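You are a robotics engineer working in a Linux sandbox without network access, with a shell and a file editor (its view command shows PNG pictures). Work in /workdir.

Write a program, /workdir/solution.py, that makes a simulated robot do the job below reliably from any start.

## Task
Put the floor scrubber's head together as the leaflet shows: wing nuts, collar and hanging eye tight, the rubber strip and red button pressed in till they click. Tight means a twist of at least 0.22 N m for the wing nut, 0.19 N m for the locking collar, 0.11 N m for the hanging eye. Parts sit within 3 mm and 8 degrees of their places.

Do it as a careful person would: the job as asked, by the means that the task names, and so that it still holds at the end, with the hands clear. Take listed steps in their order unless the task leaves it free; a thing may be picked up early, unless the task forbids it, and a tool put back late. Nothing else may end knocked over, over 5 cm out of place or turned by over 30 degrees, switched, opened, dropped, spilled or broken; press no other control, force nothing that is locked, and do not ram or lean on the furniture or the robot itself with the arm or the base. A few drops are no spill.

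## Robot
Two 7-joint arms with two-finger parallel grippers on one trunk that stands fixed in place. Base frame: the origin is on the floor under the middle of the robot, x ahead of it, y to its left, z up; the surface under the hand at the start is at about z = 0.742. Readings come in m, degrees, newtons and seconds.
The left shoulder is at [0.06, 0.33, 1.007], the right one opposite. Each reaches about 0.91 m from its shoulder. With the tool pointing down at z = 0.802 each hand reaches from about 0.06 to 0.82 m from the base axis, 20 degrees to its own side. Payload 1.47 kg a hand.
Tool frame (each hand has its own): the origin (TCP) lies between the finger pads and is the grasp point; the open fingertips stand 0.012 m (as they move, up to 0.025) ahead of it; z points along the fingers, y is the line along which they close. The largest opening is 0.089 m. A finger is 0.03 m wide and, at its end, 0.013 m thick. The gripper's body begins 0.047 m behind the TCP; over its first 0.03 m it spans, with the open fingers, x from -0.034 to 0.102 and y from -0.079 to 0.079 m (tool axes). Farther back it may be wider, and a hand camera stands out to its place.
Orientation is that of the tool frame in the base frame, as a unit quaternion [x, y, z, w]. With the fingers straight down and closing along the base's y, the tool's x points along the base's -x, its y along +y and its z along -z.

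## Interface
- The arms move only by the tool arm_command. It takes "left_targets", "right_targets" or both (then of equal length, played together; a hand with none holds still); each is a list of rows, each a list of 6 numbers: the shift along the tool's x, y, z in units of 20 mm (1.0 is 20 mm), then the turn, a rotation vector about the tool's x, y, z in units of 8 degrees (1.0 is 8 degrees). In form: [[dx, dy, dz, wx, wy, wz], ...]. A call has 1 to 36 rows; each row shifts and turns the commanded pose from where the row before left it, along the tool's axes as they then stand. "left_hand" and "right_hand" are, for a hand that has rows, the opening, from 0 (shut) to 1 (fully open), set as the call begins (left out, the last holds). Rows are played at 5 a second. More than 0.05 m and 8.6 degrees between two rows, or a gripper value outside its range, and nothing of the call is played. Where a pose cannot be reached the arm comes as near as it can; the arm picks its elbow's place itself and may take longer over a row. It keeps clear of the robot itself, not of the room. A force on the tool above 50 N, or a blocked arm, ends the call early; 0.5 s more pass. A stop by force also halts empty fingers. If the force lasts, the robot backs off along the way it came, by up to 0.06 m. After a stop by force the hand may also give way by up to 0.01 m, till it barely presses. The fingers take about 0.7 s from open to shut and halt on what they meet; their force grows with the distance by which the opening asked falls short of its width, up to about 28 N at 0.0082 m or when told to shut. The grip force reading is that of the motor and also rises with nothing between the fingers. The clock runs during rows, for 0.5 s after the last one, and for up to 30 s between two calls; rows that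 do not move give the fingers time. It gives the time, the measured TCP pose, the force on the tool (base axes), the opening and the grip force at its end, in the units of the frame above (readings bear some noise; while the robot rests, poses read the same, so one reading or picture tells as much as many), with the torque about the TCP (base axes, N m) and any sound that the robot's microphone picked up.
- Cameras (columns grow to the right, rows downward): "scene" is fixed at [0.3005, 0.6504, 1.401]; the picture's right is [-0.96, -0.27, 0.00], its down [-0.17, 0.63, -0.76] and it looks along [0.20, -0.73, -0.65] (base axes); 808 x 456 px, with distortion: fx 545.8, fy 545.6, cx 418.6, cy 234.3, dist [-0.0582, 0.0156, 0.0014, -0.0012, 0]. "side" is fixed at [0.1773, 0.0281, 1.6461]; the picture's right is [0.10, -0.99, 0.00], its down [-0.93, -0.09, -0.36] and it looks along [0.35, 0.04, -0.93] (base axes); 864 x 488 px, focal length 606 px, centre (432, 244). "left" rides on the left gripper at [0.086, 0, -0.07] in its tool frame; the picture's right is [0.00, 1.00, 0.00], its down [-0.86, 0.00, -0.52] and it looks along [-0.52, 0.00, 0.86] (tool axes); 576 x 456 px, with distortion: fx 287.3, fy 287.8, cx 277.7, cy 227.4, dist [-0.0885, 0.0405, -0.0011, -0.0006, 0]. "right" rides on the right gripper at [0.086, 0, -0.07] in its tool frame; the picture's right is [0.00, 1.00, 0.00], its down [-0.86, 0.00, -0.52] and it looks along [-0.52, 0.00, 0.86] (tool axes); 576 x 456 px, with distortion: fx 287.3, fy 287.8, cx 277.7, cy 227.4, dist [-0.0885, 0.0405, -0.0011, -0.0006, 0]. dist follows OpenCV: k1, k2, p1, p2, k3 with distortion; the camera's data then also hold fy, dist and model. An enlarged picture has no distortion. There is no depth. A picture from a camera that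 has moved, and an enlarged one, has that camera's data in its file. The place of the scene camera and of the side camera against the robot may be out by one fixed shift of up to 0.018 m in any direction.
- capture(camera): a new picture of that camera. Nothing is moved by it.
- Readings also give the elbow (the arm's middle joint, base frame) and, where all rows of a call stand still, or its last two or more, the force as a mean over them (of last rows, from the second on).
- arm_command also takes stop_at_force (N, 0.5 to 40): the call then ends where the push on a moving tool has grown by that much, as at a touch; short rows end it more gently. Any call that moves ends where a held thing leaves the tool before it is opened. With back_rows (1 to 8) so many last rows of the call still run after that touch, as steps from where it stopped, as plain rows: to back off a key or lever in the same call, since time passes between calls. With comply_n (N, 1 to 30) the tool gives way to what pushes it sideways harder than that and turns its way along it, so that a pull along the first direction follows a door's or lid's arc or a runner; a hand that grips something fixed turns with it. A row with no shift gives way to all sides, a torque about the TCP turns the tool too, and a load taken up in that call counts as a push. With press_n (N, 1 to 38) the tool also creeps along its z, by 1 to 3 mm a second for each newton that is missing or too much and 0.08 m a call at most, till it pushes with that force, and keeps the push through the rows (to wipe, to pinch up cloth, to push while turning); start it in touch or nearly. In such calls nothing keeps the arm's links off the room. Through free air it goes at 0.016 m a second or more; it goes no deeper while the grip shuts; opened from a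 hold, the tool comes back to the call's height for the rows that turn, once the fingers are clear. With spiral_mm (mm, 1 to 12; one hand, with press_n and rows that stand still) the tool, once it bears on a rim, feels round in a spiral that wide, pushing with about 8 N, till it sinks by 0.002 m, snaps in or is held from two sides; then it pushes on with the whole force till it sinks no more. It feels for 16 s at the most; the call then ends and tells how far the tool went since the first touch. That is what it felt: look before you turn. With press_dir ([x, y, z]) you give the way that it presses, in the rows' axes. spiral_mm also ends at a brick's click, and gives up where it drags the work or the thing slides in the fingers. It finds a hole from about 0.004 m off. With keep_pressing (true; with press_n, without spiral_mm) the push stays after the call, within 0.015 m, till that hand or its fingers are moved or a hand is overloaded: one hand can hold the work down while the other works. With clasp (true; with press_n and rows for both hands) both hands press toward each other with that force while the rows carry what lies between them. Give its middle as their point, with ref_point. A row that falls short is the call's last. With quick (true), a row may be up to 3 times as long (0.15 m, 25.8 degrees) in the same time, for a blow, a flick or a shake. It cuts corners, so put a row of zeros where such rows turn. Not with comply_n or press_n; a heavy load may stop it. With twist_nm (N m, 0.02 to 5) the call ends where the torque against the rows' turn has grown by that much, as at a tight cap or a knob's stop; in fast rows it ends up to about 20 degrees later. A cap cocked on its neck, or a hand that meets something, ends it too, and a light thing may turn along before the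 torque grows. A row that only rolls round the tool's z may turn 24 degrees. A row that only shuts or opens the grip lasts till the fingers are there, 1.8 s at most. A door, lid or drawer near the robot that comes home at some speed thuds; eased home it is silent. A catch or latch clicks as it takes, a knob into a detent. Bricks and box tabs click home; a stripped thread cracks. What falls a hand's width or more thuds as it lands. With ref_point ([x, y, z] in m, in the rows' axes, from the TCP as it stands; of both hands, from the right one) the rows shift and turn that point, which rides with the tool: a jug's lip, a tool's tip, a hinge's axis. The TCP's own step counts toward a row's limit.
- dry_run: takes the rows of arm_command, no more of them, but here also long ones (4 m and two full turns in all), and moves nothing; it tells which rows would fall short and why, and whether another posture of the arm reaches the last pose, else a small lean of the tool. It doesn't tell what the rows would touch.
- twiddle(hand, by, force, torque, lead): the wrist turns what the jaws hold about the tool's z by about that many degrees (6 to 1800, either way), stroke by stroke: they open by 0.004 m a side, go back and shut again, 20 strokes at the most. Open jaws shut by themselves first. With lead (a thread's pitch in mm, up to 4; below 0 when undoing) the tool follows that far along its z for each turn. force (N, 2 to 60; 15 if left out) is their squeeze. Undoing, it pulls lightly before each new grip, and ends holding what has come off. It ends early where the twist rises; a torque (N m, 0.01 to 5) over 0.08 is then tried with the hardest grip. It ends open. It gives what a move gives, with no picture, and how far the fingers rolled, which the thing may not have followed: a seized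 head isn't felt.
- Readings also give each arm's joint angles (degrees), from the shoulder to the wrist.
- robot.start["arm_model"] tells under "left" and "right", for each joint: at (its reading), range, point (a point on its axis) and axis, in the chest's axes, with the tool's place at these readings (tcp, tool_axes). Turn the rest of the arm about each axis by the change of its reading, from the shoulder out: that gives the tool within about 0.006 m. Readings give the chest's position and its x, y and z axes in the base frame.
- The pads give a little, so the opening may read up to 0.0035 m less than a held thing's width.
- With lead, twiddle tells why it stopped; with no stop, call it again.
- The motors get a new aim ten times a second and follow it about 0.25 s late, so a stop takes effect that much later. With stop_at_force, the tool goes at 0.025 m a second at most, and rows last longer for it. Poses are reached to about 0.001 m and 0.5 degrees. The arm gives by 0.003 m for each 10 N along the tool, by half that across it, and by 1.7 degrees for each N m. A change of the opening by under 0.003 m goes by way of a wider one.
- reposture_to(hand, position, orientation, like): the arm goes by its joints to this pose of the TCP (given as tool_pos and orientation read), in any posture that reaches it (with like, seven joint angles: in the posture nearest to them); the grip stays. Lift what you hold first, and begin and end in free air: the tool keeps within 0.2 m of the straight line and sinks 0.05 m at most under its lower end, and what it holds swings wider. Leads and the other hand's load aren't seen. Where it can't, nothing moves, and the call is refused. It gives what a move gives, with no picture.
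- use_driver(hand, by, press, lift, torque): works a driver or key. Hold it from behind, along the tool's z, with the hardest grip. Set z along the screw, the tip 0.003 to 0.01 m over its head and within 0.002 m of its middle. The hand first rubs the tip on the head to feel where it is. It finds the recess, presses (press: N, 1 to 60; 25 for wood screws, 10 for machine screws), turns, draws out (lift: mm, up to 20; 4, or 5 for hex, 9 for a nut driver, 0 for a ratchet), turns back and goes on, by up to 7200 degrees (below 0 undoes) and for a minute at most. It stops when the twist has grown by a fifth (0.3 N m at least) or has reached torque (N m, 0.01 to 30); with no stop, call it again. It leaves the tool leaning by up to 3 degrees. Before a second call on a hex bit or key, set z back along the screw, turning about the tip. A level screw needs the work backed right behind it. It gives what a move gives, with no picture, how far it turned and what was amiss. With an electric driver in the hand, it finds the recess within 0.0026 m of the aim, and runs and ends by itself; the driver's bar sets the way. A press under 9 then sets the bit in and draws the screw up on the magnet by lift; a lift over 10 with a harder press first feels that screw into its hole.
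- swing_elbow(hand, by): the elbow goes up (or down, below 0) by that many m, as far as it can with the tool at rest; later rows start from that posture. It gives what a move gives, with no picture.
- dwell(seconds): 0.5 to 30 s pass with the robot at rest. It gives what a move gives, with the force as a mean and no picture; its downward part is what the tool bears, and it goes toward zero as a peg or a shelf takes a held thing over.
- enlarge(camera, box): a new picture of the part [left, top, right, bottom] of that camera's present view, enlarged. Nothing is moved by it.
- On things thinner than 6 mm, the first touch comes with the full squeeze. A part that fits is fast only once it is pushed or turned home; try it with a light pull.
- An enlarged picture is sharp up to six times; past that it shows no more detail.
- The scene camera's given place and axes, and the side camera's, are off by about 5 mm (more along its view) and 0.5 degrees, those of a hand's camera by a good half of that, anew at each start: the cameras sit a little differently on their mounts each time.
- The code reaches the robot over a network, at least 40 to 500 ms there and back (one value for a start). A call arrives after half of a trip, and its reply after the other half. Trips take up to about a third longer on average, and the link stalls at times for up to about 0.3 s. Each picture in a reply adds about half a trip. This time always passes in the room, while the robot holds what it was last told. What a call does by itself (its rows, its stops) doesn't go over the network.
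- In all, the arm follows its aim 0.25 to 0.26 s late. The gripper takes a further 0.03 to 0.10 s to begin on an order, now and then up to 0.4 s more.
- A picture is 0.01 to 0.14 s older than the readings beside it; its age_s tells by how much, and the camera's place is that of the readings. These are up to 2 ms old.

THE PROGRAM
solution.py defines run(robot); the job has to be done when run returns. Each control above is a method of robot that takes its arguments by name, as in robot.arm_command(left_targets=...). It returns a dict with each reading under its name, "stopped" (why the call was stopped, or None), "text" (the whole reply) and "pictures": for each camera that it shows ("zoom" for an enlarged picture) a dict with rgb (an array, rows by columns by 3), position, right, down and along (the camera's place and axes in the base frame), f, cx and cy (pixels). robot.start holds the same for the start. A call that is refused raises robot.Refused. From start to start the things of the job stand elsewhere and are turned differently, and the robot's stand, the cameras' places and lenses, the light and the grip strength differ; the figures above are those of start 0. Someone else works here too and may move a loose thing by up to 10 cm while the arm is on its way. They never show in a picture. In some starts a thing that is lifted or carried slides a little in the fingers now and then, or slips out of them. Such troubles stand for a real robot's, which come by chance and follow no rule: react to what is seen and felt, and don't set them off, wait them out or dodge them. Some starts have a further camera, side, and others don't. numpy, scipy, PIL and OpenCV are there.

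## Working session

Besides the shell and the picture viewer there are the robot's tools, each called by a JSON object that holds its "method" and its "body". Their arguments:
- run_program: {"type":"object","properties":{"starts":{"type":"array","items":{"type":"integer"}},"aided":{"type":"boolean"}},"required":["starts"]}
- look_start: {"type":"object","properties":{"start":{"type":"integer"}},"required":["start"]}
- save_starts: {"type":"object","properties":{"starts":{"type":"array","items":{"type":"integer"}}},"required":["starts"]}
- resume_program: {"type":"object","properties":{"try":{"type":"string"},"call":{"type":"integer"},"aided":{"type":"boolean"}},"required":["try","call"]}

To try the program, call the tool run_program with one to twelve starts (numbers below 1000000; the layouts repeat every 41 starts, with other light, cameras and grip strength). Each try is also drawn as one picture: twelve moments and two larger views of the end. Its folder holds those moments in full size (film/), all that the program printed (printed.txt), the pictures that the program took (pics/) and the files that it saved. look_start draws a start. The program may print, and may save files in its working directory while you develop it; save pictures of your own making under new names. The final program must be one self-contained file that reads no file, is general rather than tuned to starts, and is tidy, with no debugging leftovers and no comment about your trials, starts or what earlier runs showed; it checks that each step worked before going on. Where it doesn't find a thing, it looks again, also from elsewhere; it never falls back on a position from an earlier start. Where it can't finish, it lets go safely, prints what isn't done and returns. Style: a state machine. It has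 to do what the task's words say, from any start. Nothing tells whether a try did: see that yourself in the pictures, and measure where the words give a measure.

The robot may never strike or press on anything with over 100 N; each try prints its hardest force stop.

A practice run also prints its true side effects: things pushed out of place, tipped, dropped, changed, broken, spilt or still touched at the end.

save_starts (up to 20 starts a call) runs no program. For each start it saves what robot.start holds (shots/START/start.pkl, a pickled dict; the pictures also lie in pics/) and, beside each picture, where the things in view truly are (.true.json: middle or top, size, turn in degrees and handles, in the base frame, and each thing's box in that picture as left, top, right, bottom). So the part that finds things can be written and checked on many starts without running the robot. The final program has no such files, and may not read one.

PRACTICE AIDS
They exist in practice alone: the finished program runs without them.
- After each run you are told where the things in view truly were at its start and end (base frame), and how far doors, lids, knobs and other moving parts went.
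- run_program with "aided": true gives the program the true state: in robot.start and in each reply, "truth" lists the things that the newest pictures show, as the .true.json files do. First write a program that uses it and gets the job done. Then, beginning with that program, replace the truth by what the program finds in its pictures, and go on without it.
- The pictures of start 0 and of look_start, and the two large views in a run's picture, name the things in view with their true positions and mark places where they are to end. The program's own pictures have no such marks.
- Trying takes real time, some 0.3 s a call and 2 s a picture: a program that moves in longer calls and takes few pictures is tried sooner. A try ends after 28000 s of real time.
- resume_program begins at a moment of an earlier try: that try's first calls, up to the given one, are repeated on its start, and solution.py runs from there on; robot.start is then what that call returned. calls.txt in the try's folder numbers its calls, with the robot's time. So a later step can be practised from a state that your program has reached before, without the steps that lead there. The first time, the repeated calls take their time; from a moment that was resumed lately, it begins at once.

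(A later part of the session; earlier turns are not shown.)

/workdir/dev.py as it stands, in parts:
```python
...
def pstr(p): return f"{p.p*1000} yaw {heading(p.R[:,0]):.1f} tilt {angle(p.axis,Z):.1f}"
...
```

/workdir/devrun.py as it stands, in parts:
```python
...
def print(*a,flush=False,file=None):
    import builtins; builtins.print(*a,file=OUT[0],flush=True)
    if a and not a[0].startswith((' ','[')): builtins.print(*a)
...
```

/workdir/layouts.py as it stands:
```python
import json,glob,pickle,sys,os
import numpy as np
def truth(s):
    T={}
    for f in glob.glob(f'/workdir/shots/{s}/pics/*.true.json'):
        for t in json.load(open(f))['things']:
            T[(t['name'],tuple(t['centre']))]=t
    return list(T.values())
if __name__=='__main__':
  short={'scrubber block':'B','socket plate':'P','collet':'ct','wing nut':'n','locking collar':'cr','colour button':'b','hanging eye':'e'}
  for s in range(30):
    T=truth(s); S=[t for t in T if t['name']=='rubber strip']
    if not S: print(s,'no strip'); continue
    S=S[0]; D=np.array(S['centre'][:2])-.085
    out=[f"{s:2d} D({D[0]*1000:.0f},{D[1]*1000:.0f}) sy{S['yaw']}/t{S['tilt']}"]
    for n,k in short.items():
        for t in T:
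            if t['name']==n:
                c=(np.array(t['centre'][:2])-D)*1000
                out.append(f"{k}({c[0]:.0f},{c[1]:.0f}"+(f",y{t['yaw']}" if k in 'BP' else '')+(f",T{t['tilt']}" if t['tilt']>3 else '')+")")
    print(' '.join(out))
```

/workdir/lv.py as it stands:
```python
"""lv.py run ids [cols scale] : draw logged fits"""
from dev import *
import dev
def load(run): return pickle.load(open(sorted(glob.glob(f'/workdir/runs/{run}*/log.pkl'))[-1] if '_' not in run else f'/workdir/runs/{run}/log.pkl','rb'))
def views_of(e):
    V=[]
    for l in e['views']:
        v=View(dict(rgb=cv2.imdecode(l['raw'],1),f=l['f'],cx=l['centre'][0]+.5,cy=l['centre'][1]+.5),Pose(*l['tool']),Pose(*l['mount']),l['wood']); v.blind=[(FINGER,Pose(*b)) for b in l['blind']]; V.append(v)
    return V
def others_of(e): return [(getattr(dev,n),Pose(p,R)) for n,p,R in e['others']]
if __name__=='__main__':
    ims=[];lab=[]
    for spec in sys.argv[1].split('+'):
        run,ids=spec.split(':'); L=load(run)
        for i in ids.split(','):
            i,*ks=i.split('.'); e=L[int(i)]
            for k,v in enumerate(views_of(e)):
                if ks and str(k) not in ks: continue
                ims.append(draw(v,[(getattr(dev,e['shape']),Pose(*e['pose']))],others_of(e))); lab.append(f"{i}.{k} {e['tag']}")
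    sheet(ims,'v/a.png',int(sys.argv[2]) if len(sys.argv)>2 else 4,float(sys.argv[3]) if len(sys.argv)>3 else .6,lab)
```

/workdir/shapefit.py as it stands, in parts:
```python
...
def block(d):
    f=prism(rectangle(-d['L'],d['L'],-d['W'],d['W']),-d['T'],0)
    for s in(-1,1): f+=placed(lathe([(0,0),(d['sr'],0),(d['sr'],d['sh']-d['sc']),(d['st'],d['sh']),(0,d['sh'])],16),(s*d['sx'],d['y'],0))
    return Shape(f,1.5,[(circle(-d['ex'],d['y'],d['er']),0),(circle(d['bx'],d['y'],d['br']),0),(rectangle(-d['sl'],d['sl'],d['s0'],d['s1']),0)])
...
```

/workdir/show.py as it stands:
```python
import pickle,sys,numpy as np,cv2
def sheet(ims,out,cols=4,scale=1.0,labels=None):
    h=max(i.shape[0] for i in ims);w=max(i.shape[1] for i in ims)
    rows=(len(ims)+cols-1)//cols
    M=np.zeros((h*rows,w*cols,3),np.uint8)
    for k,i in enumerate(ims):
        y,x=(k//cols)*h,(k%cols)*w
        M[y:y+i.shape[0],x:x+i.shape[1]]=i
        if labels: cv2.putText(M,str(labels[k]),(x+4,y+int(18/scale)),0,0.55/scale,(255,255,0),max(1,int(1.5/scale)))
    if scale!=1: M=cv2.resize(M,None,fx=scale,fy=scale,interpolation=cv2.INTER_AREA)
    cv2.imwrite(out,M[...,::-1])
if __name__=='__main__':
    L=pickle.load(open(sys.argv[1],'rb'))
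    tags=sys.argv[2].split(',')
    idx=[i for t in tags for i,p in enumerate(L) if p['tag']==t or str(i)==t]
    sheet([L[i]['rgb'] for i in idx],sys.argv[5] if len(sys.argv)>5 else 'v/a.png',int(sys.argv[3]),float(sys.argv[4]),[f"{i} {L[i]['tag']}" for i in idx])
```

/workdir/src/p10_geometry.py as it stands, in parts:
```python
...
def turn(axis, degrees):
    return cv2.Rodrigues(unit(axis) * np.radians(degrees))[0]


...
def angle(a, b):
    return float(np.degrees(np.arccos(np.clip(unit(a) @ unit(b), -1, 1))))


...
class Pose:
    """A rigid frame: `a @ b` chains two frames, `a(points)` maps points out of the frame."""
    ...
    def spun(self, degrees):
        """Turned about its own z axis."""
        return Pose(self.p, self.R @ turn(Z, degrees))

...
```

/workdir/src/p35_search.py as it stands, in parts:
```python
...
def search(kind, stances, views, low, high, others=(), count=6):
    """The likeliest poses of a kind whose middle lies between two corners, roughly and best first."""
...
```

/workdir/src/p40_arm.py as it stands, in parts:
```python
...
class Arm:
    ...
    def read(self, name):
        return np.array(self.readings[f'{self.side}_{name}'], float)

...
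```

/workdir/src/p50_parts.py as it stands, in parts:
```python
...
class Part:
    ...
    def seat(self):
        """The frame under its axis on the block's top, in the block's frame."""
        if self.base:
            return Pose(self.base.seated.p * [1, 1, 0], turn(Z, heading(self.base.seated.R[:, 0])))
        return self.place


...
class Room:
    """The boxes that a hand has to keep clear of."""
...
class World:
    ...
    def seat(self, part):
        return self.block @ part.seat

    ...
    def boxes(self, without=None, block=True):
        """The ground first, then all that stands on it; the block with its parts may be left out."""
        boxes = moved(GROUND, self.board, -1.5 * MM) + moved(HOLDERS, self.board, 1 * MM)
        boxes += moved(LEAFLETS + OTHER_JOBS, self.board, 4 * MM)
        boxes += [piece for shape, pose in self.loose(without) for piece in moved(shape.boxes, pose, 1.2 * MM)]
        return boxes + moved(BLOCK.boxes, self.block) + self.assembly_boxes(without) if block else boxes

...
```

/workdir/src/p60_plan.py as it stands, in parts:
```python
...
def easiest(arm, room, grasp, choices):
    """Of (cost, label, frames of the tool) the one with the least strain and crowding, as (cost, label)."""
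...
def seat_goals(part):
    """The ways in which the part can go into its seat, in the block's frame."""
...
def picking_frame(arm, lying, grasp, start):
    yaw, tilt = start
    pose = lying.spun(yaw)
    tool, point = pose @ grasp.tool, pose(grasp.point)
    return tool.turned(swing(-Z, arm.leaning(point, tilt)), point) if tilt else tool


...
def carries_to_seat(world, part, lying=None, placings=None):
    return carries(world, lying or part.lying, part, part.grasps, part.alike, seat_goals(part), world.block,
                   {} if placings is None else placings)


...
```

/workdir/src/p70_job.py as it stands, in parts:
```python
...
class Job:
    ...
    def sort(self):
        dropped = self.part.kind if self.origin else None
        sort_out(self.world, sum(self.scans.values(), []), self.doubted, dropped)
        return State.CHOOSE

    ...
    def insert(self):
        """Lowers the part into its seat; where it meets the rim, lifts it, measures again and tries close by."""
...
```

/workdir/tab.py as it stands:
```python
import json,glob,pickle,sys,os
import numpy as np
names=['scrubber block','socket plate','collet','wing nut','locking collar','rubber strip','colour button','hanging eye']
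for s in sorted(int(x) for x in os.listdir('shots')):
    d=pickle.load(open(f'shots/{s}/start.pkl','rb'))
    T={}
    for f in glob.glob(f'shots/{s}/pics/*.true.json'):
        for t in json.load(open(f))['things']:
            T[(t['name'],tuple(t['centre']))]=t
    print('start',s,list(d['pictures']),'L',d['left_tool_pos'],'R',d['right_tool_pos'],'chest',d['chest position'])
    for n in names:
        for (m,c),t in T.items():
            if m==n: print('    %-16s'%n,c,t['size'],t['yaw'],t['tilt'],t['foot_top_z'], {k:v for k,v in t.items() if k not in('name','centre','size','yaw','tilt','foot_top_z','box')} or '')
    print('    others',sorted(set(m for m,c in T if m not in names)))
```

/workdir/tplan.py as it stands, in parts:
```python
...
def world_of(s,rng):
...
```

```bash
cd /workdir && python lv.py 030_start19:76,78,88,96,79.0,87.0+030_start8:67,73 4 0.7; awk '/c481\] PICK/{f=1} f' runs/030_start8/dev.txt | head -75 | grep -v "hand #" | cut -c1-150
```

```text
[940s real 1666 sim 1440 c481] PICK hanging eye
      left cost 24.6 w25.5 point in tool [-12.5    0.    22.37] lean -42 picklean 58 spin 34 (180, 0) side 0
      feel 3 free off [ 0.52 -0.83  0.21] F [1. 0. 0.] 
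      feel 2.5 free off [0.22 0.59 0.9 ] F [0.3 0.6 0.6] 
      grip w 25.6 ff 28.1
[956s real 1678 sim 1451 c488] CARRY hanging eye
      BLOCK #66 q0.72 moved [-0.08  0.57] -0.01
[966s real 1695 sim 1467 c495] INSERT hanging eye
      feel 2 TOUCH off [ 0.44 -0.14  4.96] F [-1.1  0.  -0.2] held [-0.19  0.14 -0.71] yaw -0.0 tilt 0.5
      feel 2 TOUCH off [ 0.09 -0.21  4.77] F [ 0.3 -0.1  0.5] held [-0.16  0.37 -0.8 ] yaw 0.1 tilt 0.3
      feel 2 TOUCH off [-0.25  0.54  5.41] F [-0.8 -0.4  0.6] held [ 0.48 -0.07 -0.24] yaw -0.4 tilt 0.1
      feel 2 TOUCH off [ 0.57 -0.15  5.38] F [-0.3  0.1  0.7] held [-0.23 -0.28 -0.27] yaw 0.1 tilt 0.1
      feel 2 TOUCH off [-0.15 -0.2   5.66] F [ 0.5 -0.6  0.2] held [-0.72  0.06 -0.24] yaw 0.1 tilt 0.5
      feel 2 TOUCH off [ 0.5  -0.39  5.24] F [ 1.3  0.4 -0.3] held [ 0.17  0.97 -0.32] yaw 0.2 tilt 0.4
      feel 2 TOUCH off [-0.27 -0.03  5.48] F [0.8 0.3 0.1] held [-0.07 -0.93 -0.3 ] yaw 0.2 tilt 0.2
      feel 2 TOUCH off [-0.7   0.13  5.5 ] F [-0.6  0.3 -0.7] held [ 0.13  0.7  -0.25] yaw 0.1 tilt 0.2
      feel 2 TOUCH off [0.07 0.05 5.19] F [-0.2  0.3 -0.6] held [ 1.01 -0.29 -0.41] yaw -0.2 tilt 0.2
      feel 2 TOUCH off [ 0.42 -0.08  5.42] F [0.3 0.3 0.6] held [-1.61 -0.46 -0.35] yaw 0.2 tilt 0.2
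      feel 2 TOUCH off [0.26 0.38 5.46] F [0.3 0.1 0.4] held [ 0.32  0.69 -0.24] yaw -0.3 tilt 0.1
      feel 2 TOUCH off [0.11 0.34 5.43] F [ 0.4 -0.2  0.4] held [ 0.25 -1.62 -0.32] yaw 0.2 tilt 0.1
      feel 2 TOUCH off [-0.52 -0.35  5.35] F [-0.3 -0.2  0.3] held [-0.47  1.21 -0.22] yaw -0.4 tilt 0.3
      feel 2 TOUCH off [ 0.77 -0.25  5.59] F [ 0.5  0.6 -0.3] held [ 0.42  0.42 -0.18] yaw 0.2 tilt 0.2
      feel 2 TOUCH off [-0.04  0.35  5.25] F [-0.8 -0.4  0. ] held [-0.75 -1.36 -0.32] yaw 0.1 tilt 0.3
      feel 2 TOUCH off [ 0.54 -0.25  5.5 ] F [ 0.4 -0.5  0.4] held [-0.64  1.61 -0.26] yaw 0.0 tilt 0.3
      feel 2 TOUCH off [-0.2   0.56  5.28] F [-0.4  0.8  0.4] held [ 1.3  -1.51 -0.39] yaw 0.0 tilt 0.2
      feel 2 TOUCH off [0.29 0.01 5.36] F [-0.3  0.2  1.2] held [-1.67 -0.27 -0.47] yaw -0.1 tilt 0.4
      left j [  6.3  37.  -18.   91.2  49.1  74.7  58.9] p [632.5 273.7 845.2] aimgap 0.4 F [-0.9  0.6 -0.7]
      right j [-21.1  10.8   0.5  91.7  -0.2  77.1   0. ] p [ 560.7 -519.2 1039.6] aimgap 0.8 F [ 0.9 -0.3 -0.7]
hanging eye, insert: it does not go in
[1057s real 1813 sim 1584 c568] RECOVER hanging eye
      feel 3 free off [-1.23 -0.32 -0.34] F [-0.1 -0.2  0.5] held [ 58.15 204.91 -39.31] yaw -86.4 tilt 99.9
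      feel 2 TOUCH off [-1.06  0.35  7.08] F [ 0.4 -0.9 -0.6] held [ 57.81 205.42 -42.78] yaw -86.4 tilt 100.0
[1073s real 1828 sim 1599 c575] CHOOSE hanging eye
[1073s real 1828 sim 1599 c575] LOOK hanging eye
      reposture_to left [132.9  54.7 -95.9] [-35.4 -28.1  64.2]
      reposture_to left [-20.7  30.1  70.3] [32.8 14.9 -1.6]
      part #87 q0.61 [562.83  42.49 751.78] yaw -101.1 tilt 98.7 err[ 0.31 -0.07  0.05] tt99
[1094s real 1841 sim 1610 c583] PLAN hanging eye
[1094s real 1843 sim 1610 c584] PICK hanging eye
      left cost 21.1 w25.5 point in tool [-12.5    0.    22.37] lean -42 picklean 57 spin 20 (180, 0) side 0
      feel 3 free off [ 0.5  -0.41  0.33] F [ 0.6 -0.1 -0.5] 
      feel 2.5 free off [ 0.5  -0.91  0.03] F [ 0.8 -0.5 -0.8] 
      grip w 25.7 ff 27.8
[1110s real 1851 sim 1617 c591] CARRY hanging eye
      BLOCK #89 q0.63 moved [ 0.38 -0.02] -0.08
[1120s real 1861 sim 1626 c598] INSERT hanging eye
      feel 2 TOUCH off [-0.5  -0.71  4.4 ] F [-0.2  0.9  0.8] held [ 0.57  0.79 -1.25] yaw 0.0 tilt 0.2
      feel 2 TOUCH off [-0.02 -0.44  4.75] F [0.3 0.5 0.1] held [ 0.08  0.47 -0.92] yaw 0.1 tilt 0.2
      feel 2 TOUCH off [0.05 0.22 4.82] F [-0.9  0.3 -0.2] held [ 0.03  0.34 -0.76] yaw 0.1 tilt 0.3
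```

View /workdir/v/a.png

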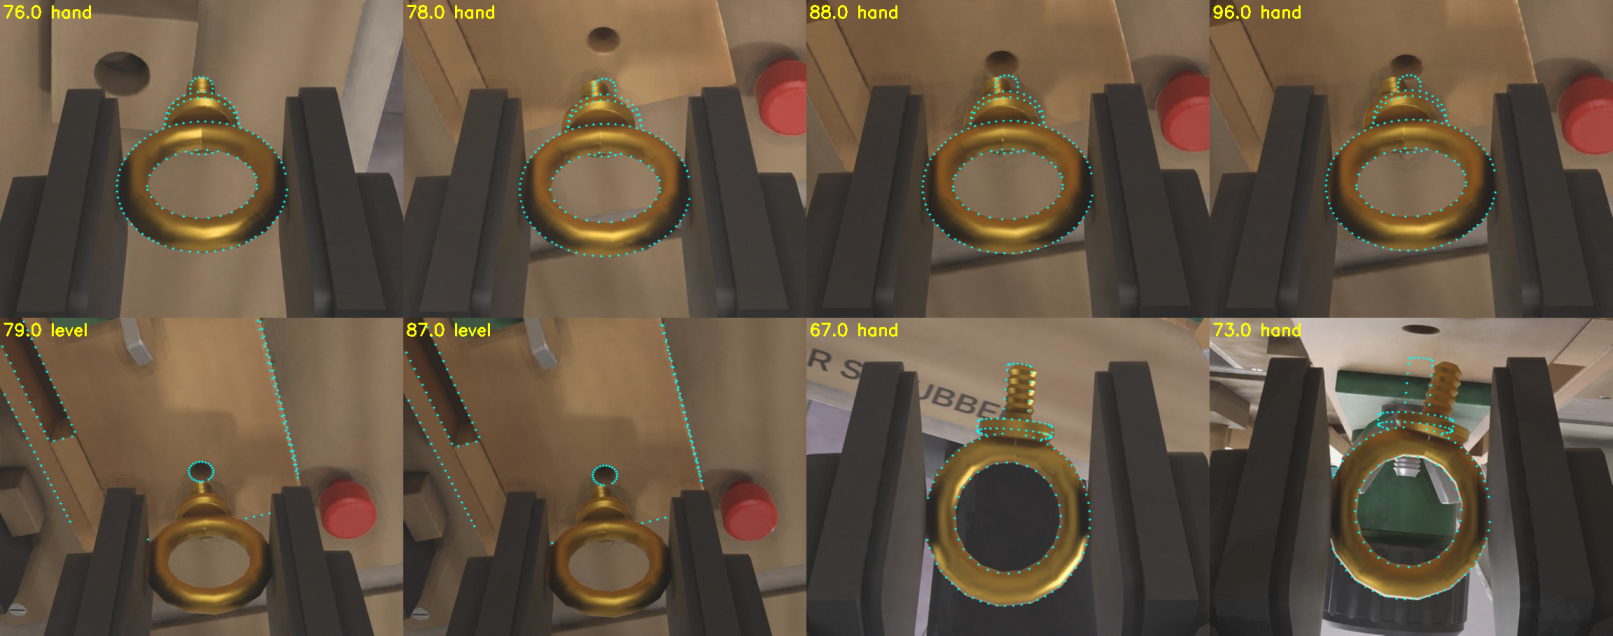

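```bash
cd /workdir && cat tplan.py dev.py; awk '/c101\] INSERT/{f=1} f' runs/030_start19/dev.txt | head -48 | cut -c1-150
```

```text
from dev import *
from layouts import truth
KN={'socket plate':PLATE_KIND,'collet':COLLET_KIND,'wing nut':NUT_KIND,'locking collar':COLLAR_KIND,'rubber strip':STRIP_KIND,'colour button':BUTTON_KIND,'hanging eye':EYE_KIND}
def world_of(s,rng):
    st=pickle.load(open(f'shots/{s}/start.pkl','rb')); T=truth(s)
    W=World([Arm(None,x,st) for x in('left','right')])
    S=[t for t in T if t['name']=='rubber strip'][0]; W.board=Pose([S['centre'][0]-.085,S['centre'][1]-.085,.744])
    b=[t for t in T if t['name']=='scrubber block'][0]; W.block=Pose([*b['centre'][:2],.796],turn(Z,b['yaw']))
    T=sorted(T,key=lambda t:W.block.inv(t['centre'])[0])
    for t in T:
        if t['name'] in KN:
            k=KN[t['name']]; p=[p for p in W.parts if p.kind is k and not p.lying][0]
            if t['tilt']>45:
                way=min((w for w,_ in k.ways),key=lambda w:abs(w-t['tilt']))
                p.lying=resting(k.shape,turn(Z,rng.uniform(0,360))@turn(X,way),.744 if t['foot_top_z'][0]>.735 else .744).shifted([*t['centre'][:2],0])
            else:
                R=turn(Z,t['yaw'])@turn(Y,t['tilt']); p.lying=Pose(np.array(t['centre'])-R@k.shape.centre,R)
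                if t['tilt']<3: p.lying.p[2]=t['foot_top_z'][0]
    return W
def gstr(c,part,W):
    g=c.grasp; q=g.tool.inv(g.point)
    return f"{c.arm.side[0]}{c.cost:.0f}"+(f"/l{angle(g.tool.axis,-Z)*np.sign(g.tool.R[2,0]):.0f}" if angle(g.tool.axis,-Z)>1 else '')+(f"/u{q[0]*1000:.0f}" if abs(q[0])>1e-4 else '')+('/tilt' if c.start[1] else '')
def plan_all(W,rng):
    out=[]; t0=time.time()
    for p in W.parts:
        t1=time.time()
        c=next(carries_to_seat(W,p),None); o=p.name.split()[-1][:3]+(':T ' if angle(p.lying.axis,Z)>45 else ':')
        if not c or c.cost>12:
            b,cost=elbow_room(W,p)
            if cost<(c.cost if c else np.inf)-4: W.block=b; o+='shift(%s) '%(c and round(c.cost)); c=next(carries_to_seat(W,p),None)
        if not c:
            d=next(detours(W,p),None)
            if d:
                o+='via '+gstr(d,p,W)+'->t%.0f '%angle(d.goal.pose.axis,Z); p.lying=d.goal.pose; c=next(carries_to_seat(W,p),None)
        o+=gstr(c,p,W)+('/w%.0f'%(c.grasp.width*1000) if c.grasp.width<.005 else '') if c else 'NONE'
        p.lying=None; p.seated=p.seat.spun(0 if p.shape in(PLATE,STRIP) else rng.uniform(0,180))@Pose(p.home*Z)
        if p.thread:
            S=screwings(W,p); o+=(f"[{S[0].worker.side[0]}{S[0].cost:.0f}"+(f"/l{angle(S[0].axis,-Z):.0f}" if angle(S[0].axis,-Z)>1 else '')+"]" if S[0].cost>4 else '') if S else '[NONE]'
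        if time.time()-t1>8: o+='(%.0fs)'%(time.time()-t1)
        if len(o)>6: out.append(o)
    return ' '.join(out)
if __name__=='__main__':
  rng=np.random.default_rng(int(sys.argv[2]) if len(sys.argv)>2 else 0)
  for s in map(int,sys.argv[1].split(',')):
    if os.path.exists(f'v/sorted{s}.pkl'):
        from tsort import sorted_world
        W=sorted_world(s)
        if s==9: W.parts[5].lying.p+=[.0,-.002,.009]
        if s==29: W.parts[2].lying.p[2]-=.0005
    else: W=world_of(s,rng)
    print(s,plan_all(W,rng),flush=True)
"""dev helper: execs all src parts into this namespace"""
import glob,pickle,sys,os,time
for _f in sorted(glob.glob('/workdir/src/p*.py')): exec(compile(open(_f).read(),_f,'exec'))
from show import sheet
np.set_printoptions(precision=2,suppress=True,linewidth=170)
def draw(view,items,others=()):
    im=view.rgb.copy()
    for k,(shape,pose) in enumerate(items):
        px=view.contour(shape,pose,others)[1]
        for a in px: cv2.circle(im,tuple(int(x) for x in np.round(a*16)),16,[(0,255,255),(255,0,255),(0,255,0),(255,255,0)][k%4],-1,cv2.LINE_AA,4)
    return im
_c,_s=np.cos(np.radians(31.17)),np.sin(np.radians(31.17))
NOM=Pose([0.086,0,-0.07],np.array([[0,1,0],[-_c,0,-_s],[-_s,0,_c]]).T)
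def mountx(x): return NOM@Pose(np.array(x[3:])*MM,Rotation.from_rotvec(np.array(x[:3])*MM).as_matrix())
def pstr(p): return f"{p.p*1000} yaw {heading(p.R[:,0]):.1f} tilt {angle(p.axis,Z):.1f}"
def unpack(l):
    raw=l['raw'] if l['raw'].ndim==3 else cv2.imdecode(l['raw'],1)
    v=View(dict(rgb=raw,f=l['f'],cx=l['centre'][0]+.5,cy=l['centre'][1]+.5),Pose(*l['tool']),Pose(*l['mount']),l.get('wood',np.array([.14,.19])))
    if 'width' in l: v.blind=[(FINGER,v.tool@f) for f in fingers(l['width'])]
    v.side=l.get('side'); v.tag=l['tag']
    return v
def survey(s):
    L,T=pickle.load(open(sorted(glob.glob(f'/workdir/runs/*_start{s}/survey.pkl'))[-1],'rb'))
    return [unpack(l) for l in L],T
def ortho(v,z=.744,x0=.38,x1=.86,y0=-.42,y1=.56,px=0.001):
    ys,xs=np.meshgrid(np.arange(y1,y0,-px),np.arange(x1,x0,-px))
    P=np.stack([xs,ys,np.full_like(xs,z)],-1); return cv2.remap(v.rgb,v.project(P).astype(np.float32),None,cv2.INTER_LINEAR)
[251s real 398 sim 239 c101] INSERT wing nut
      feel 2 TOUCH off [-1.35  0.07  9.04] F [0.4 0.3 1.2] held [ 0.88  0.78 20.34] yaw 0.2 tilt 0.3
      BLOCK #21 q0.73 moved [ 0.13 -0.28] 0.11
      hand #22 q0.51 d[ 0.04 -0.01  0.08] r[-0.04  0.19  0.05] err[-0.1   0.66  0.61] tt1
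      feel 2 TOUCH off [ 0.52 -0.17  8.46] F [0.6 2.7 0.4] held [-0.35 -0.28 19.76] yaw 0.1 tilt 0.3
      hand #23 q0.52 d[-0.02  0.05  0.04] r[-0.04 -0.06  0.17] err[0.47 0.1  0.58] tt2
      feel 2 TOUCH off [0.44 0.77 7.62] F [ 0.2  0.6 -0.9] held [ 0.25 -0.44 18.92] yaw -0.2 tilt 0.0
      hand #24 q0.53 d[-0.04  0.01  0.02] r[0.11 0.38 0.08] err[-0.02 -0.03  0.85] tt1
      feel 2 TOUCH off [ 0.13 -0.6   8.51] F [-0.1 -0.2 -0.6] held [-0.18 -0.17 19.81] yaw 0.2 tilt 0.1
      BLOCK #25 q0.72 moved [-0.02 -0.23] 0.22
      hand #26 q0.53 d[-0.03  0.01  0.02] r[0.09 0.04 0.07] err[-0.14  0.25  1.33] tt1
      feel 2 TOUCH off [0.31 0.68 8.19] F [-0.4  1.2 -0.1] held [-0.34 -0.66 19.48] yaw -0.1 tilt 0.2
      hand #27 q0.53 d[-0.03  0.01  0.03] r[0.06 0.21 0.12] err[ 0.55 -0.14  0.81] tt2
      feel 2 TOUCH off [ 0.19 -0.49  9.26] F [ 0.8  0.6 -0.4] held [ 0.09  0.66 20.56] yaw 0.3 tilt 0.2
      hand #28 q0.54 d[-0.04  0.    0.02] r[ 0.05 -0.2   0.06] err[-0.17  0.73  1.2 ] tt2
      feel 2 TOUCH off [ 0.17 -0.12  7.84] F [-1.   0.2 -1. ] held [-0.36 -0.99 19.14] yaw 0.2 tilt 0.2
      BLOCK #29 q0.72 moved [ 0.12 -0.45] -0.01
      hand #30 q0.54 d[-0.03  0.01  0.04] r[0.07 0.25 0.07] err[0.17 0.09 1.16] tt2
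      feel 2 TOUCH off [-0.23  1.14  7.11] F [-0.1 -0.5  0.3] held [ 0.46  0.22 18.41] yaw -0.3 tilt 0.1
      feel 5 TOUCH off [ 0.07 -0.46  0.91] F [-0.4  0.5  0.3] held [-0.79  1.17 12.21] yaw 0.1 tilt 0.1
[312s real 479 sim 316 c143] CHECK wing nut
      BLOCK #31 q0.70 moved [ 1.54 -0.43] 0.28
      BLOCK #32 q0.73 moved [-0.32  0.06] -0.08
      seated #33 q0.49 [ 0.14  0.07 11.74] yaw -133.9 tilt 0.2 err[-0.36 -0.06  0.49] tt0
[322s real 496 sim 329 c151] SCREW wing nut
      BLOCK #34 q0.79 moved [0.66 0.58] 0.15
      feel 4 free off [ 1.27 -0.25 -1.2 ] F [ 0.2  0.1 -0.4] 
      BLOCK #35 q0.69 moved [-0.47  0.27] 0.50
      feel 4 free off [-2.53  0.51  1.25] F [ 0.8 -0.5  0.5] 
      left j [19.3 33.7 13.4 92.4 -9.1 54.5 -5.4] p [582.9  25.3 842.3] aimgap 3.7 F [0.8 3.  3.3]
      right j [ -24.4   41.4   31.1  105.9   42.1   48.1 -124.3] p [ 601.1 -157.6  792.6] aimgap 1.2 F [-0.5 -0.9 -0.2]
      widths [58.1, 3.2]
wing nut, screw: the fingers did not close on it as expected
[353s real 541 sim 372 c163] RECOVER wing nut
[360s real 552 sim 382 c167] CHOOSE wing nut
[360s real 552 sim 382 c167] CHECK wing nut
      BLOCK #36 q0.76 moved [ 0.44 -0.3 ] 0.31
      BLOCK #37 q0.70 moved [-0.01  0.06] -0.13
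      seated #38 q0.62 [-0.03 -0.03 11.18] yaw -134.3 tilt 0.3 err[ 0.3   0.38 -0.07] tt0
[374s real 572 sim 398 c176] SCREW wing nut
      reposture_to left [ -4.5  12.4 -18.8] [-17.7  10.9  -3.4]
      BLOCK #39 q0.80 moved [ 0.21 -0.1 ] -0.28
      feel 4 free off [-0.13  0.58  0.2 ] F [-0.3 -0.5 -0.1] 
      BLOCK #40 q0.67 moved [-0.35 -0.49] 0.44
      feel 4 free off [-0.45  0.11 -1.7 ] F [1.  1.2 0.2] 
      !! left arm_command stopped in row 15 (left hand): the torque grew by the amount asked; the commanded pose is now the measured one []
      twist -0.020 spin -31 w 12.2 F [ 0.  -0.4 -0.2]
      twist 0.097 spin -36 w 12.2 F [-0.8  0.1  0.2]
```

```bash
cd /workdir && cat > /tmp/t15.py <<'EOF'
import glob,re,numpy as np
np.set_printoptions(precision=2,suppress=True)
A=[];B=[]
for f in glob.glob('/workdir/runs/0[23][90]_start*/dev.txt'):
    L=open(f).read().split('\n')
    off=lambda l:np.array(re.search(r'off \[(.*?)\]',l)[1].split(),float)
    for a,b in zip(L,L[1:]):
        if 'feel 3 free' in a and 'feel 2.5 free' in b: A.append(np.r_[off(a),off(b)])
        if 'feel 4 free' in a: B.append(off(a))
A=np.array(A);B=np.array(B)
print(len(A),A.std(0),A.mean(0),[round(np.corrcoef(A[:,i],A[:,i+3])[0,1],2) for i in range(3)], np.abs(A).max(0))
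print(len(B),B.std(0),B.mean(0),np.abs(B).max(0)); print(np.sort(np.linalg.norm(B,axis=1))[-12:]); print(np.sort(np.linalg.norm(A[:,3:],axis=1))[-12:])
EOF
python /tmp/t15.py; sed -n 140,165p runs/030_start19/calls.txt | cut -c1-260
```

```text
64 [0.56 0.61 0.6  0.5  0.53 0.52] [0.01 0.09 0.07 0.   0.06 0.09] [np.float64(0.58), np.float64(0.6), np.float64(0.35)] [2.2  2.37 1.89 2.05 1.27 1.12]
57 [0.69 0.7  0.74] [-0.02  0.07 -0.1 ] [2.53 2.38 2.08]
[1.6  1.75 1.76 1.77 1.84 1.85 1.86 1.98 2.45 2.46 2.58 2.87]
[1.12 1.13 1.16 1.24 1.31 1.32 1.33 1.39 1.52 1.61 1.68 2.28]
140 306.7 s arm_command
141 309.2 s arm_command
142 310.5 s arm_command
143 312.2 s arm_command
144 314.4 s arm_command
145 314.8 s enlarge
146 315.4 s enlarge
147 316.0 s enlarge
148 321.9 s arm_command
149 322.2 s enlarge
150 322.9 s enlarge
151 323.5 s enlarge
152 333.5 s arm_command
153 333.9 s enlarge
154 334.5 s enlarge
155 335.1 s enlarge
156 338.6 s arm_command
157 340.4 s arm_command
158 345.4 s arm_command
159 345.8 s enlarge
160 346.4 s enlarge
161 347.0 s enlarge
162 351.4 s arm_command
163 352.9 s arm_command
164 354.8 s arm_command
165 356.7 s arm_command
```

```bash
cd /workdir && cat > /tmp/t16.py <<'EOF'
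import sys; sys.path.insert(0,'/workdir')
from tplan import *
rng=np.random.default_rng(0); W=world_of(29,rng)
for p in W.parts[:2]: p.lying=None; p.seated=p.seat.spun(0 if p.shape is PLATE else 53)@Pose(p.home*Z)
n=W.parts[2]
for z,t in ((750.77,96.9),(751.2,97.5)):
  n.lying=Pose(np.array([555.78,64.55,z])*MM,turn(Z,-88)@turn(X,t))
  print('low',n.lying(NUT.corners)[:,2].min(), n.lying.axis, n.lying([0,0,.014]))
  room=Room(W.boxes(without=n)); goals=seat_goals(n)
  for g in n.grasps:
    if angle(g.tool.axis,-Z)<35: continue
    for arm in W.arms:
        pk=easiest(arm,room,g,[(0,(y,0),[picking_frame(arm,n.lying,g,(y,0))]) for y in (0,180)])[0]
        pl=easiest(arm,room,g,[(0,go,[W.block@p@g.tool for p in go.passes]) for go in goals])[0]
        if pk<np.inf or (pl<np.inf and 0): print(arm.side,'w%.1f'%(g.width*1000),g.point*1000,g.tool.inv(g.point)*1000,'lean %.0f'%(angle(g.tool.axis,-Z)*np.sign(g.tool.R[2,0])),'%.1f %.1f'%(pk,pl))
  print(next(carries_to_seat(W,n),None))
EOF
python /tmp/t16.py; python lv.py 030_start29:37,36 4 0.7
```

```text
low 0.7438206986064925 [-0.99 -0.03 -0.12] [0.54 0.06 0.75]
right w33.8 [ 0.  0. 14.] [ 9.    0.   21.93] lean 57 7.6 2.2
right w33.8 [ 0.  0. 14.] [12.5   0.   19.43] lean 57 7.0 4.5
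left w33.8 [ 0.  0. 14.] [-12.5   -0.    19.43] lean -42 5.0 1.0
right w33.8 [ 0.  0. 14.] [-12.5   -0.    19.43] lean -42 5.0 0.8
left w33.8 [ 0.  0. 14.] [-9.    0.   21.93] lean -50 6.9 1.4
right w33.8 [ 0.  0. 14.] [-9.    0.   21.93] lean -50 6.9 1.4
right w33.8 [ 0.  0. 14.] [12.5   0.   21.93] lean 57 4.3 2.8
left w33.8 [ 0.  0. 14.] [-12.5    0.    19.43] lean -50 5.2 2.3
right w33.8 [ 0.  0. 14.] [-12.5    0.    19.43] lean -50 5.2 2.4
left w33.8 [ 0.  0. 14.] [-12.5    0.    21.93] lean -42 3.1 1.0
right w33.8 [ 0.  0. 14.] [-12.5    0.    21.93] lean -42 3.1 0.8
left w33.8 [ 0.  0. 14.] [-9.   -0.   21.93] lean -57 5.9 2.6
right w33.8 [ 0.  0. 14.] [-9.   -0.   21.93] lean -57 5.9 2.9
left w33.8 [ 0.  0. 14.] [-12.5   -0.    19.43] lean -57 5.3 5.2
right w33.8 [ 0.  0. 14.] [-12.5   -0.    19.43] lean -57 5.3 5.2
left w33.8 [ 0.  0. 14.] [-12.5   -0.    21.93] lean -50 2.8 1.4
right w33.8 [ 0.  0. 14.] [-12.5   -0.    21.93] lean -50 2.8 1.5
left w33.8 [ 0.  0. 14.] [-12.5   -0.    21.93] lean -57 2.6 3.1
right w33.8 [ 0.  0. 14.] [-12.5   -0.    21.93] lean -57 2.6 3.5
right w33.4 [ 0.   0.  17.5] [12.5   0.   21.46] lean 57 5.2 2.0
left w33.4 [ 0.   0.  17.5] [-12.5   -0.    21.46] lean -42 3.9 1.0
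right w33.4 [ 0.   0.  17.5] [-12.5   -0.    21.46] lean -42 3.9 0.8
right w33.4 [ 0.   0.  17.5] [12.5   0.   21.96] lean 57 4.7 1.8
left w33.4 [ 0.   0.  17.5] [-12.5   -0.    21.96] lean -42 3.6 1.0
right w33.4 [ 0.   0.  17.5] [-12.5   -0.    21.96] lean -42 3.6 0.8
left w33.4 [ 0.   0.  17.5] [-12.5   -0.    21.46] lean -50 3.8 1.3
right w33.4 [ 0.   0.  17.5] [-12.5   -0.    21.46] lean -50 3.8 1.5
left w33.4 [ 0.   0.  17.5] [-12.5   -0.    21.96] lean -50 3.3 1.3
right w33.4 [ 0.   0.  17.5] [-12.5   -0.    21.96] lean -50 3.3 1.4
left w33.4 [ 0.   0.  17.5] [-12.5   -0.    21.46] lean -57 3.5 2.2
right w33.4 [ 0.   0.  17.5] [-12.5   -0.    21.46] lean -57 3.5 2.7
left w33.4 [ 0.   0.  17.5] [-12.5   -0.    21.96] lean -57 3.1 2.0
right w33.4 [ 0.   0.  17.5] [-12.5   -0.    21.96] lean -57 3.1 2.5
Carry(cost=np.float64(16.9853601494669), arm=<dev.Arm object at 0x7fc4846aee90>, grasp=<dev.Grasp object at 0x7fc4818a7a80>, start=(180, 0), goal=Goal(pose=<dev.Pose object at 0x7fc48170d250>, passes=[<dev.Pose object at 0x7fc48170e9f0>], side=0))
low 0.7442598859703818 [-0.99 -0.03 -0.13] [0.54 0.06 0.75]
right w33.8 [ 0.  0. 14.] [ 9.    0.   21.93] lean 57 7.1 2.2
left w33.8 [ 0.  0. 14.] [-9.   -0.   21.93] lean -42 7.2 1.0
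right w33.8 [ 0.  0. 14.] [-9.   -0.   21.93] lean -42 7.2 0.8
right w33.8 [ 0.  0. 14.] [12.5   0.   19.43] lean 57 6.5 4.5
left w33.8 [ 0.  0. 14.] [-12.5   -0.    19.43] lean -42 4.5 1.0
right w33.8 [ 0.  0. 14.] [-12.5   -0.    19.43] lean -42 4.5 0.8
left w33.8 [ 0.  0. 14.] [-9.    0.   21.93] lean -50 6.3 1.4
right w33.8 [ 0.  0. 14.] [-9.    0.   21.93] lean -50 6.3 1.4
right w33.8 [ 0.  0. 14.] [12.5   0.   21.93] lean 57 4.0 2.8
left w33.8 [ 0.  0. 14.] [-12.5    0.    19.43] lean -50 4.7 2.3
right w33.8 [ 0.  0. 14.] [-12.5    0.    19.43] lean -50 4.7 2.4
left w33.8 [ 0.  0. 14.] [-12.5    0.    21.93] lean -42 2.9 1.0
right w33.8 [ 0.  0. 14.] [-12.5    0.    21.93] lean -42 2.9 0.8
left w33.8 [ 0.  0. 14.] [-9.   -0.   21.93] lean -57 5.4 2.6
right w33.8 [ 0.  0. 14.] [-9.   -0.   21.93] lean -57 5.4 2.9
left w33.8 [ 0.  0. 14.] [-12.5   -0.    19.43] lean -57 4.8 5.2
right w33.8 [ 0.  0. 14.] [-12.5   -0.    19.43] lean -57 4.8 5.2
left w33.8 [ 0.  0. 14.] [-12.5   -0.    21.93] lean -50 2.6 1.4
right w33.8 [ 0.  0. 14.] [-12.5   -0.    21.93] lean -50 2.6 1.5
right w33.4 [ 0.   0.  17.5] [ 9.   -0.   21.96] lean 57 8.1 1.4
left w33.8 [ 0.  0. 14.] [-12.5   -0.    21.93] lean -57 2.3 3.1
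right w33.8 [ 0.  0. 14.] [-12.5   -0.    21.93] lean -57 2.3 3.5
right w33.4 [ 0.   0.  17.5] [12.5   0.   21.46] lean 57 4.9 2.0
left w33.4 [ 0.   0.  17.5] [-12.5   -0.    21.46] lean -42 3.6 1.0
right w33.4 [ 0.   0.  17.5] [-12.5   -0.    21.46] lean -42 3.6 0.8
right w33.4 [ 0.   0.  17.5] [12.5   0.   21.96] lean 57 4.5 1.8
left w33.4 [ 0.   0.  17.5] [-12.5   -0.    21.96] lean -42 3.3 1.0
right w33.4 [ 0.   0.  17.5] [-12.5   -0.    21.96] lean -42 3.3 0.8
left w33.4 [ 0.   0.  17.5] [-9.    0.   21.96] lean -57 6.4 1.6
right w33.4 [ 0.   0.  17.5] [-9.    0.   21.96] lean -57 6.4 2.0
left w33.4 [ 0.   0.  17.5] [-12.5   -0.    21.46] lean -50 3.5 1.3
right w33.4 [ 0.   0.  17.5] [-12.5   -0.    21.46] lean -50 3.5 1.5
left w33.4 [ 0.   0.  17.5] [-12.5   -0.    21.96] lean -50 3.1 1.3
right w33.4 [ 0.   0.  17.5] [-12.5   -0.    21.96] lean -50 3.1 1.4
left w33.4 [ 0.   0.  17.5] [-12.5   -0.    21.46] lean -57 3.2 2.2
right w33.4 [ 0.   0.  17.5] [-12.5   -0.    21.46] lean -57 3.2 2.7
left w33.4 [ 0.   0.  17.5] [-12.5   -0.    21.96] lean -57 2.8 2.0
right w33.4 [ 0.   0.  17.5] [-12.5   -0.    21.96] lean -57 2.8 2.5
Carry(cost=np.float64(16.744565884321045), arm=<dev.Arm object at 0x7fc4846aee90>, grasp=<dev.Grasp object at 0x7fc4818a7a80>, start=(180, 0), goal=Goal(pose=<dev.Pose object at 0x7fc4817095b0>, passes=[<dev.Pose object at 0x7fc48170ba70>], side=0))
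```

View /workdir/v/a.png

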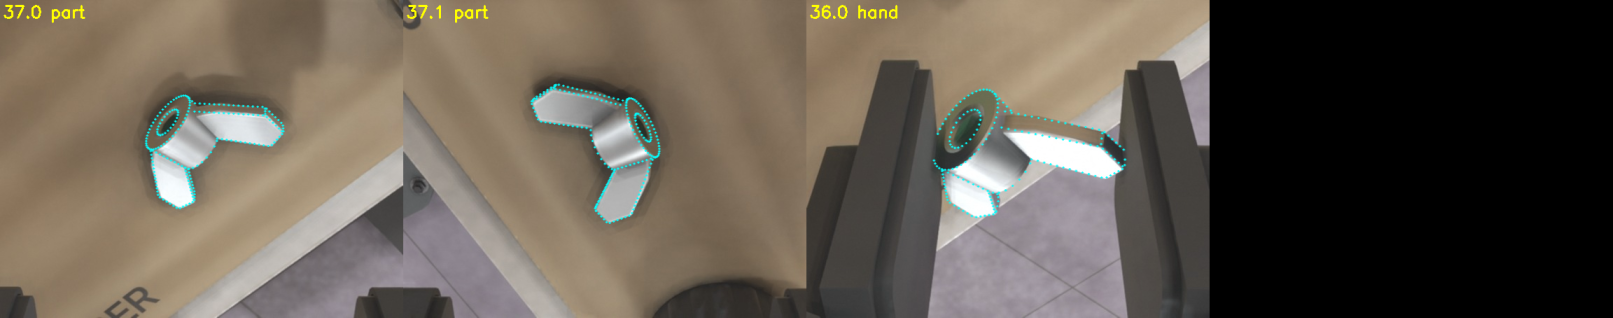

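```bash
cd /workdir && cat > /tmp/t17.py <<'EOF'
import sys; sys.path.insert(0,'/workdir')
from lv import *
L=load('030_start29')
for i,e in enumerate(L):
    if e['tag']=='part' and e['shape']=='NUT' and i>28:
        p=Pose(*e['pose']); c=p(NUT.corners); print(i,pstr(p),'roll %.1f'%np.degrees(np.arcsin(p.R[2,0])),'low %.1f'%(c[:,2].min()*1000),'tips',p([[.0168,0,.0155],[-.0168,0,.0155]])[:,2]*1000,'hub',(p([0,0,0])[2]*1000-7*np.sin(np.radians(angle(p.axis,Z)))))
EOF
python /tmp/t17.py; python tab.py 2>/dev/null | head -40
```

```text
29 [ 543.39 -229.61  747.46] yaw 34.3 tilt 97.7 roll 10.9 low 740.4 tips [748.58 742.2 ] hub 740.5269282551415
31 [556.02  63.46 750.83] yaw -90.2 tilt 97.4 roll -10.2 low 743.9 tips [745.87 751.81] hub 743.8870113270192
33 [557.85  64.95 750.36] yaw -88.9 tilt 97.4 roll 10.1 low 743.4 tips [751.33 745.43] hub 743.4217580442787
35 [553.43  67.11 751.2 ] yaw -93.9 tilt 96.9 roll 10.3 low 744.3 tips [752.35 746.33] hub 744.2452984673668
37 [555.78  64.55 750.77] yaw -88.1 tilt 96.9 roll 10.1 low 743.8 tips [751.85 745.94] hub 743.8197235018439
39 [555.54  64.54 750.56] yaw -87.7 tilt 96.1 roll 10.5 low 743.6 tips [751.97 745.85] hub 743.6026220883222
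41 [555.66  64.4  750.59] yaw -87.8 tilt 96.0 roll 10.3 low 743.6 tips [751.96 745.96] hub 743.623976812308
43 [555.64  64.5  750.71] yaw -87.9 tilt 96.1 roll 10.0 low 743.8 tips [751.98 746.13] hub 743.7465410565302
45 [555.57  64.46 750.71] yaw -87.6 tilt 95.8 roll 11.3 low 743.8 tips [752.42 745.85] hub 743.7427876035134
47 [555.71  64.47 750.61] yaw -87.7 tilt 96.2 roll 10.4 low 743.7 tips [751.98 745.89] hub 743.647541157927
49 [555.62  64.74 750.99] yaw -87.7 tilt 96.2 roll 10.8 low 744.1 tips [752.47 746.15] hub 744.0359238866922
51 [555.79  64.74 750.48] yaw -87.5 tilt 96.1 roll 10.9 low 743.5 tips [752.02 745.64] hub 743.5166442104978
53 [555.76  64.68 750.77] yaw -87.6 tilt 95.9 roll 11.0 low 743.8 tips [752.38 745.97] hub 743.8054743181067
start 0 ['scene', 'right', 'left', 'side'] L [0.4167, 0.2017, 1.0387] R [0.4299, -0.1718, 1.0784] chest [0.0002, 0.0001, 1.0072]
    scrubber block   (0.593, 0.029, 0.78) [0.27, 0.058, 0.072] -88.0 0 [0.744, 0.816] 
    socket plate     (0.504, 0.17, 0.766) [0.148, 0.034, 0.044] -87.0 0 [0.744, 0.788] 
    collet           (0.526, 0.054, 0.755) [0.03, 0.03, 0.021] -95.0 0 [0.744, 0.765] 
    wing nut         (0.519, 0.286, 0.752) [0.034, 0.014, 0.02] 131.0 22 [0.737, 0.767] 
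    wing nut         (0.463, -0.052, 0.754) [0.034, 0.014, 0.02] -107.0 0 [0.744, 0.764] 
    locking collar   (0.522, -0.036, 0.755) [0.04, 0.04, 0.022] -93.0 0 [0.744, 0.766] 
    rubber strip     (0.66, 0.14, 0.76) [0.2, 0.006, 0.032] -90.0 0 [0.744, 0.776] 
    colour button    (0.655, -0.084, 0.753) [0.018, 0.018, 0.018] 175.0 0 [0.744, 0.762] 
    hanging eye      (0.612, -0.16, 0.763) [0.027, 0.012, 0.037] -98.0 0 [0.744, 0.781] 
    others ['new washer', 'rail post', 'short peg']
start 1 ['scene', 'right', 'left', 'side'] L [0.4295, 0.1726, 1.0232] R [0.4791, -0.1299, 1.0492] chest [0.0001, 0.0, 1.007]
    scrubber block   (0.641, 0.033, 0.78) [0.27, 0.058, 0.072] -84.0 0 [0.744, 0.816] 
    socket plate     (0.562, 0.131, 0.766) [0.148, 0.034, 0.044] -88.0 0 [0.744, 0.788] 
    collet           (0.706, 0.24, 0.755) [0.03, 0.03, 0.021] 121.0 0 [0.744, 0.765] 
    wing nut         (0.699, 0.289, 0.754) [0.034, 0.014, 0.02] -3.0 0 [0.744, 0.764] 
    wing nut         (0.708, -0.058, 0.754) [0.034, 0.014, 0.02] -86.0 0 [0.744, 0.764] 
    locking collar   (0.554, -0.034, 0.755) [0.04, 0.04, 0.022] -27.0 0 [0.744, 0.766] 
    rubber strip     (0.71, 0.09, 0.76) [0.2, 0.006, 0.032] -90.0 0 [0.744, 0.776] 
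    colour button    (0.513, 0.111, 0.753) [0.018, 0.018, 0.018] 49.0 0 [0.744, 0.762] 
    hanging eye      (0.603, -0.194, 0.763) [0.027, 0.012, 0.037] 11.0 0 [0.744, 0.781] 
    others ['cross handle', 'new washer', 'rail post', 'short peg']
start 2 ['scene', 'right', 'left', 'side'] L [0.3962, 0.2393, 1.0706] R [0.4411, -0.1401, 1.0356] chest [0.0001, -0.0, 1.0068]
    scrubber block   (0.594, 0.047, 0.78) [0.27, 0.058, 0.072] -91.0 0 [0.744, 0.816] 
    socket plate     (0.505, 0.166, 0.766) [0.148, 0.034, 0.044] -92.0 0 [0.744, 0.788] 
    collet           (0.599, 0.33, 0.755) [0.03, 0.03, 0.021] 87.0 0 [0.744, 0.765] 
    wing nut         (0.586, 0.222, 0.754) [0.034, 0.014, 0.02] -21.0 0 [0.744, 0.764] 
    wing nut         (0.542, -0.134, 0.754) [0.034, 0.014, 0.02] 46.0 0 [0.744, 0.764] 
    locking collar   (0.498, 0.03, 0.755) [0.04, 0.04, 0.022] -35.0 0 [0.744, 0.766] 
    rubber strip     (0.66, 0.14, 0.76) [0.2, 0.006, 0.032] -90.0 0 [0.744, 0.776] 
    colour button    (0.476, -0.117, 0.753) [0.018, 0.018, 0.018] -62.0 0 [0.744, 0.762] 
    hanging eye      (0.493, -0.032, 0.763) [0.027, 0.012, 0.037] 73.0 0 [0.744, 0.781] 
    others ['cross handle', 'rail post', 'short peg']
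start 3 ['scene', 'right', 'left', 'side'] L [0.3693, 0.1299, 1.0797] R [0.4261, -0.1806, 1.0599] chest [-0.0001, 0.0, 1.0069]
    scrubber block   (0.64, -0.047, 0.78) [0.27, 0.058, 0.072] -84.0 0 [0.744, 0.816] 
    socket plate     (0.548, 0.078, 0.766) [0.148, 0.034, 0.044] -89.0 0 [0.744, 0.788] 
    collet           (0.611, 0.128, 0.755) [0.03, 0.03, 0.021] 11.0 0 [0.744, 0.765] 
    wing nut         (0.664, 0.227, 0.754) [0.034, 0.014, 0.02] 14.0 0 [0.744, 0.764] 
    wing nut         (0.545, -0.085, 0.754) [0.034, 0.014, 0.02] 132.0 0 [0.744, 0.764] 
    locking collar   (0.595, -0.236, 0.755) [0.04, 0.04, 0.022] 35.0 0 [0.744, 0.766] 
```

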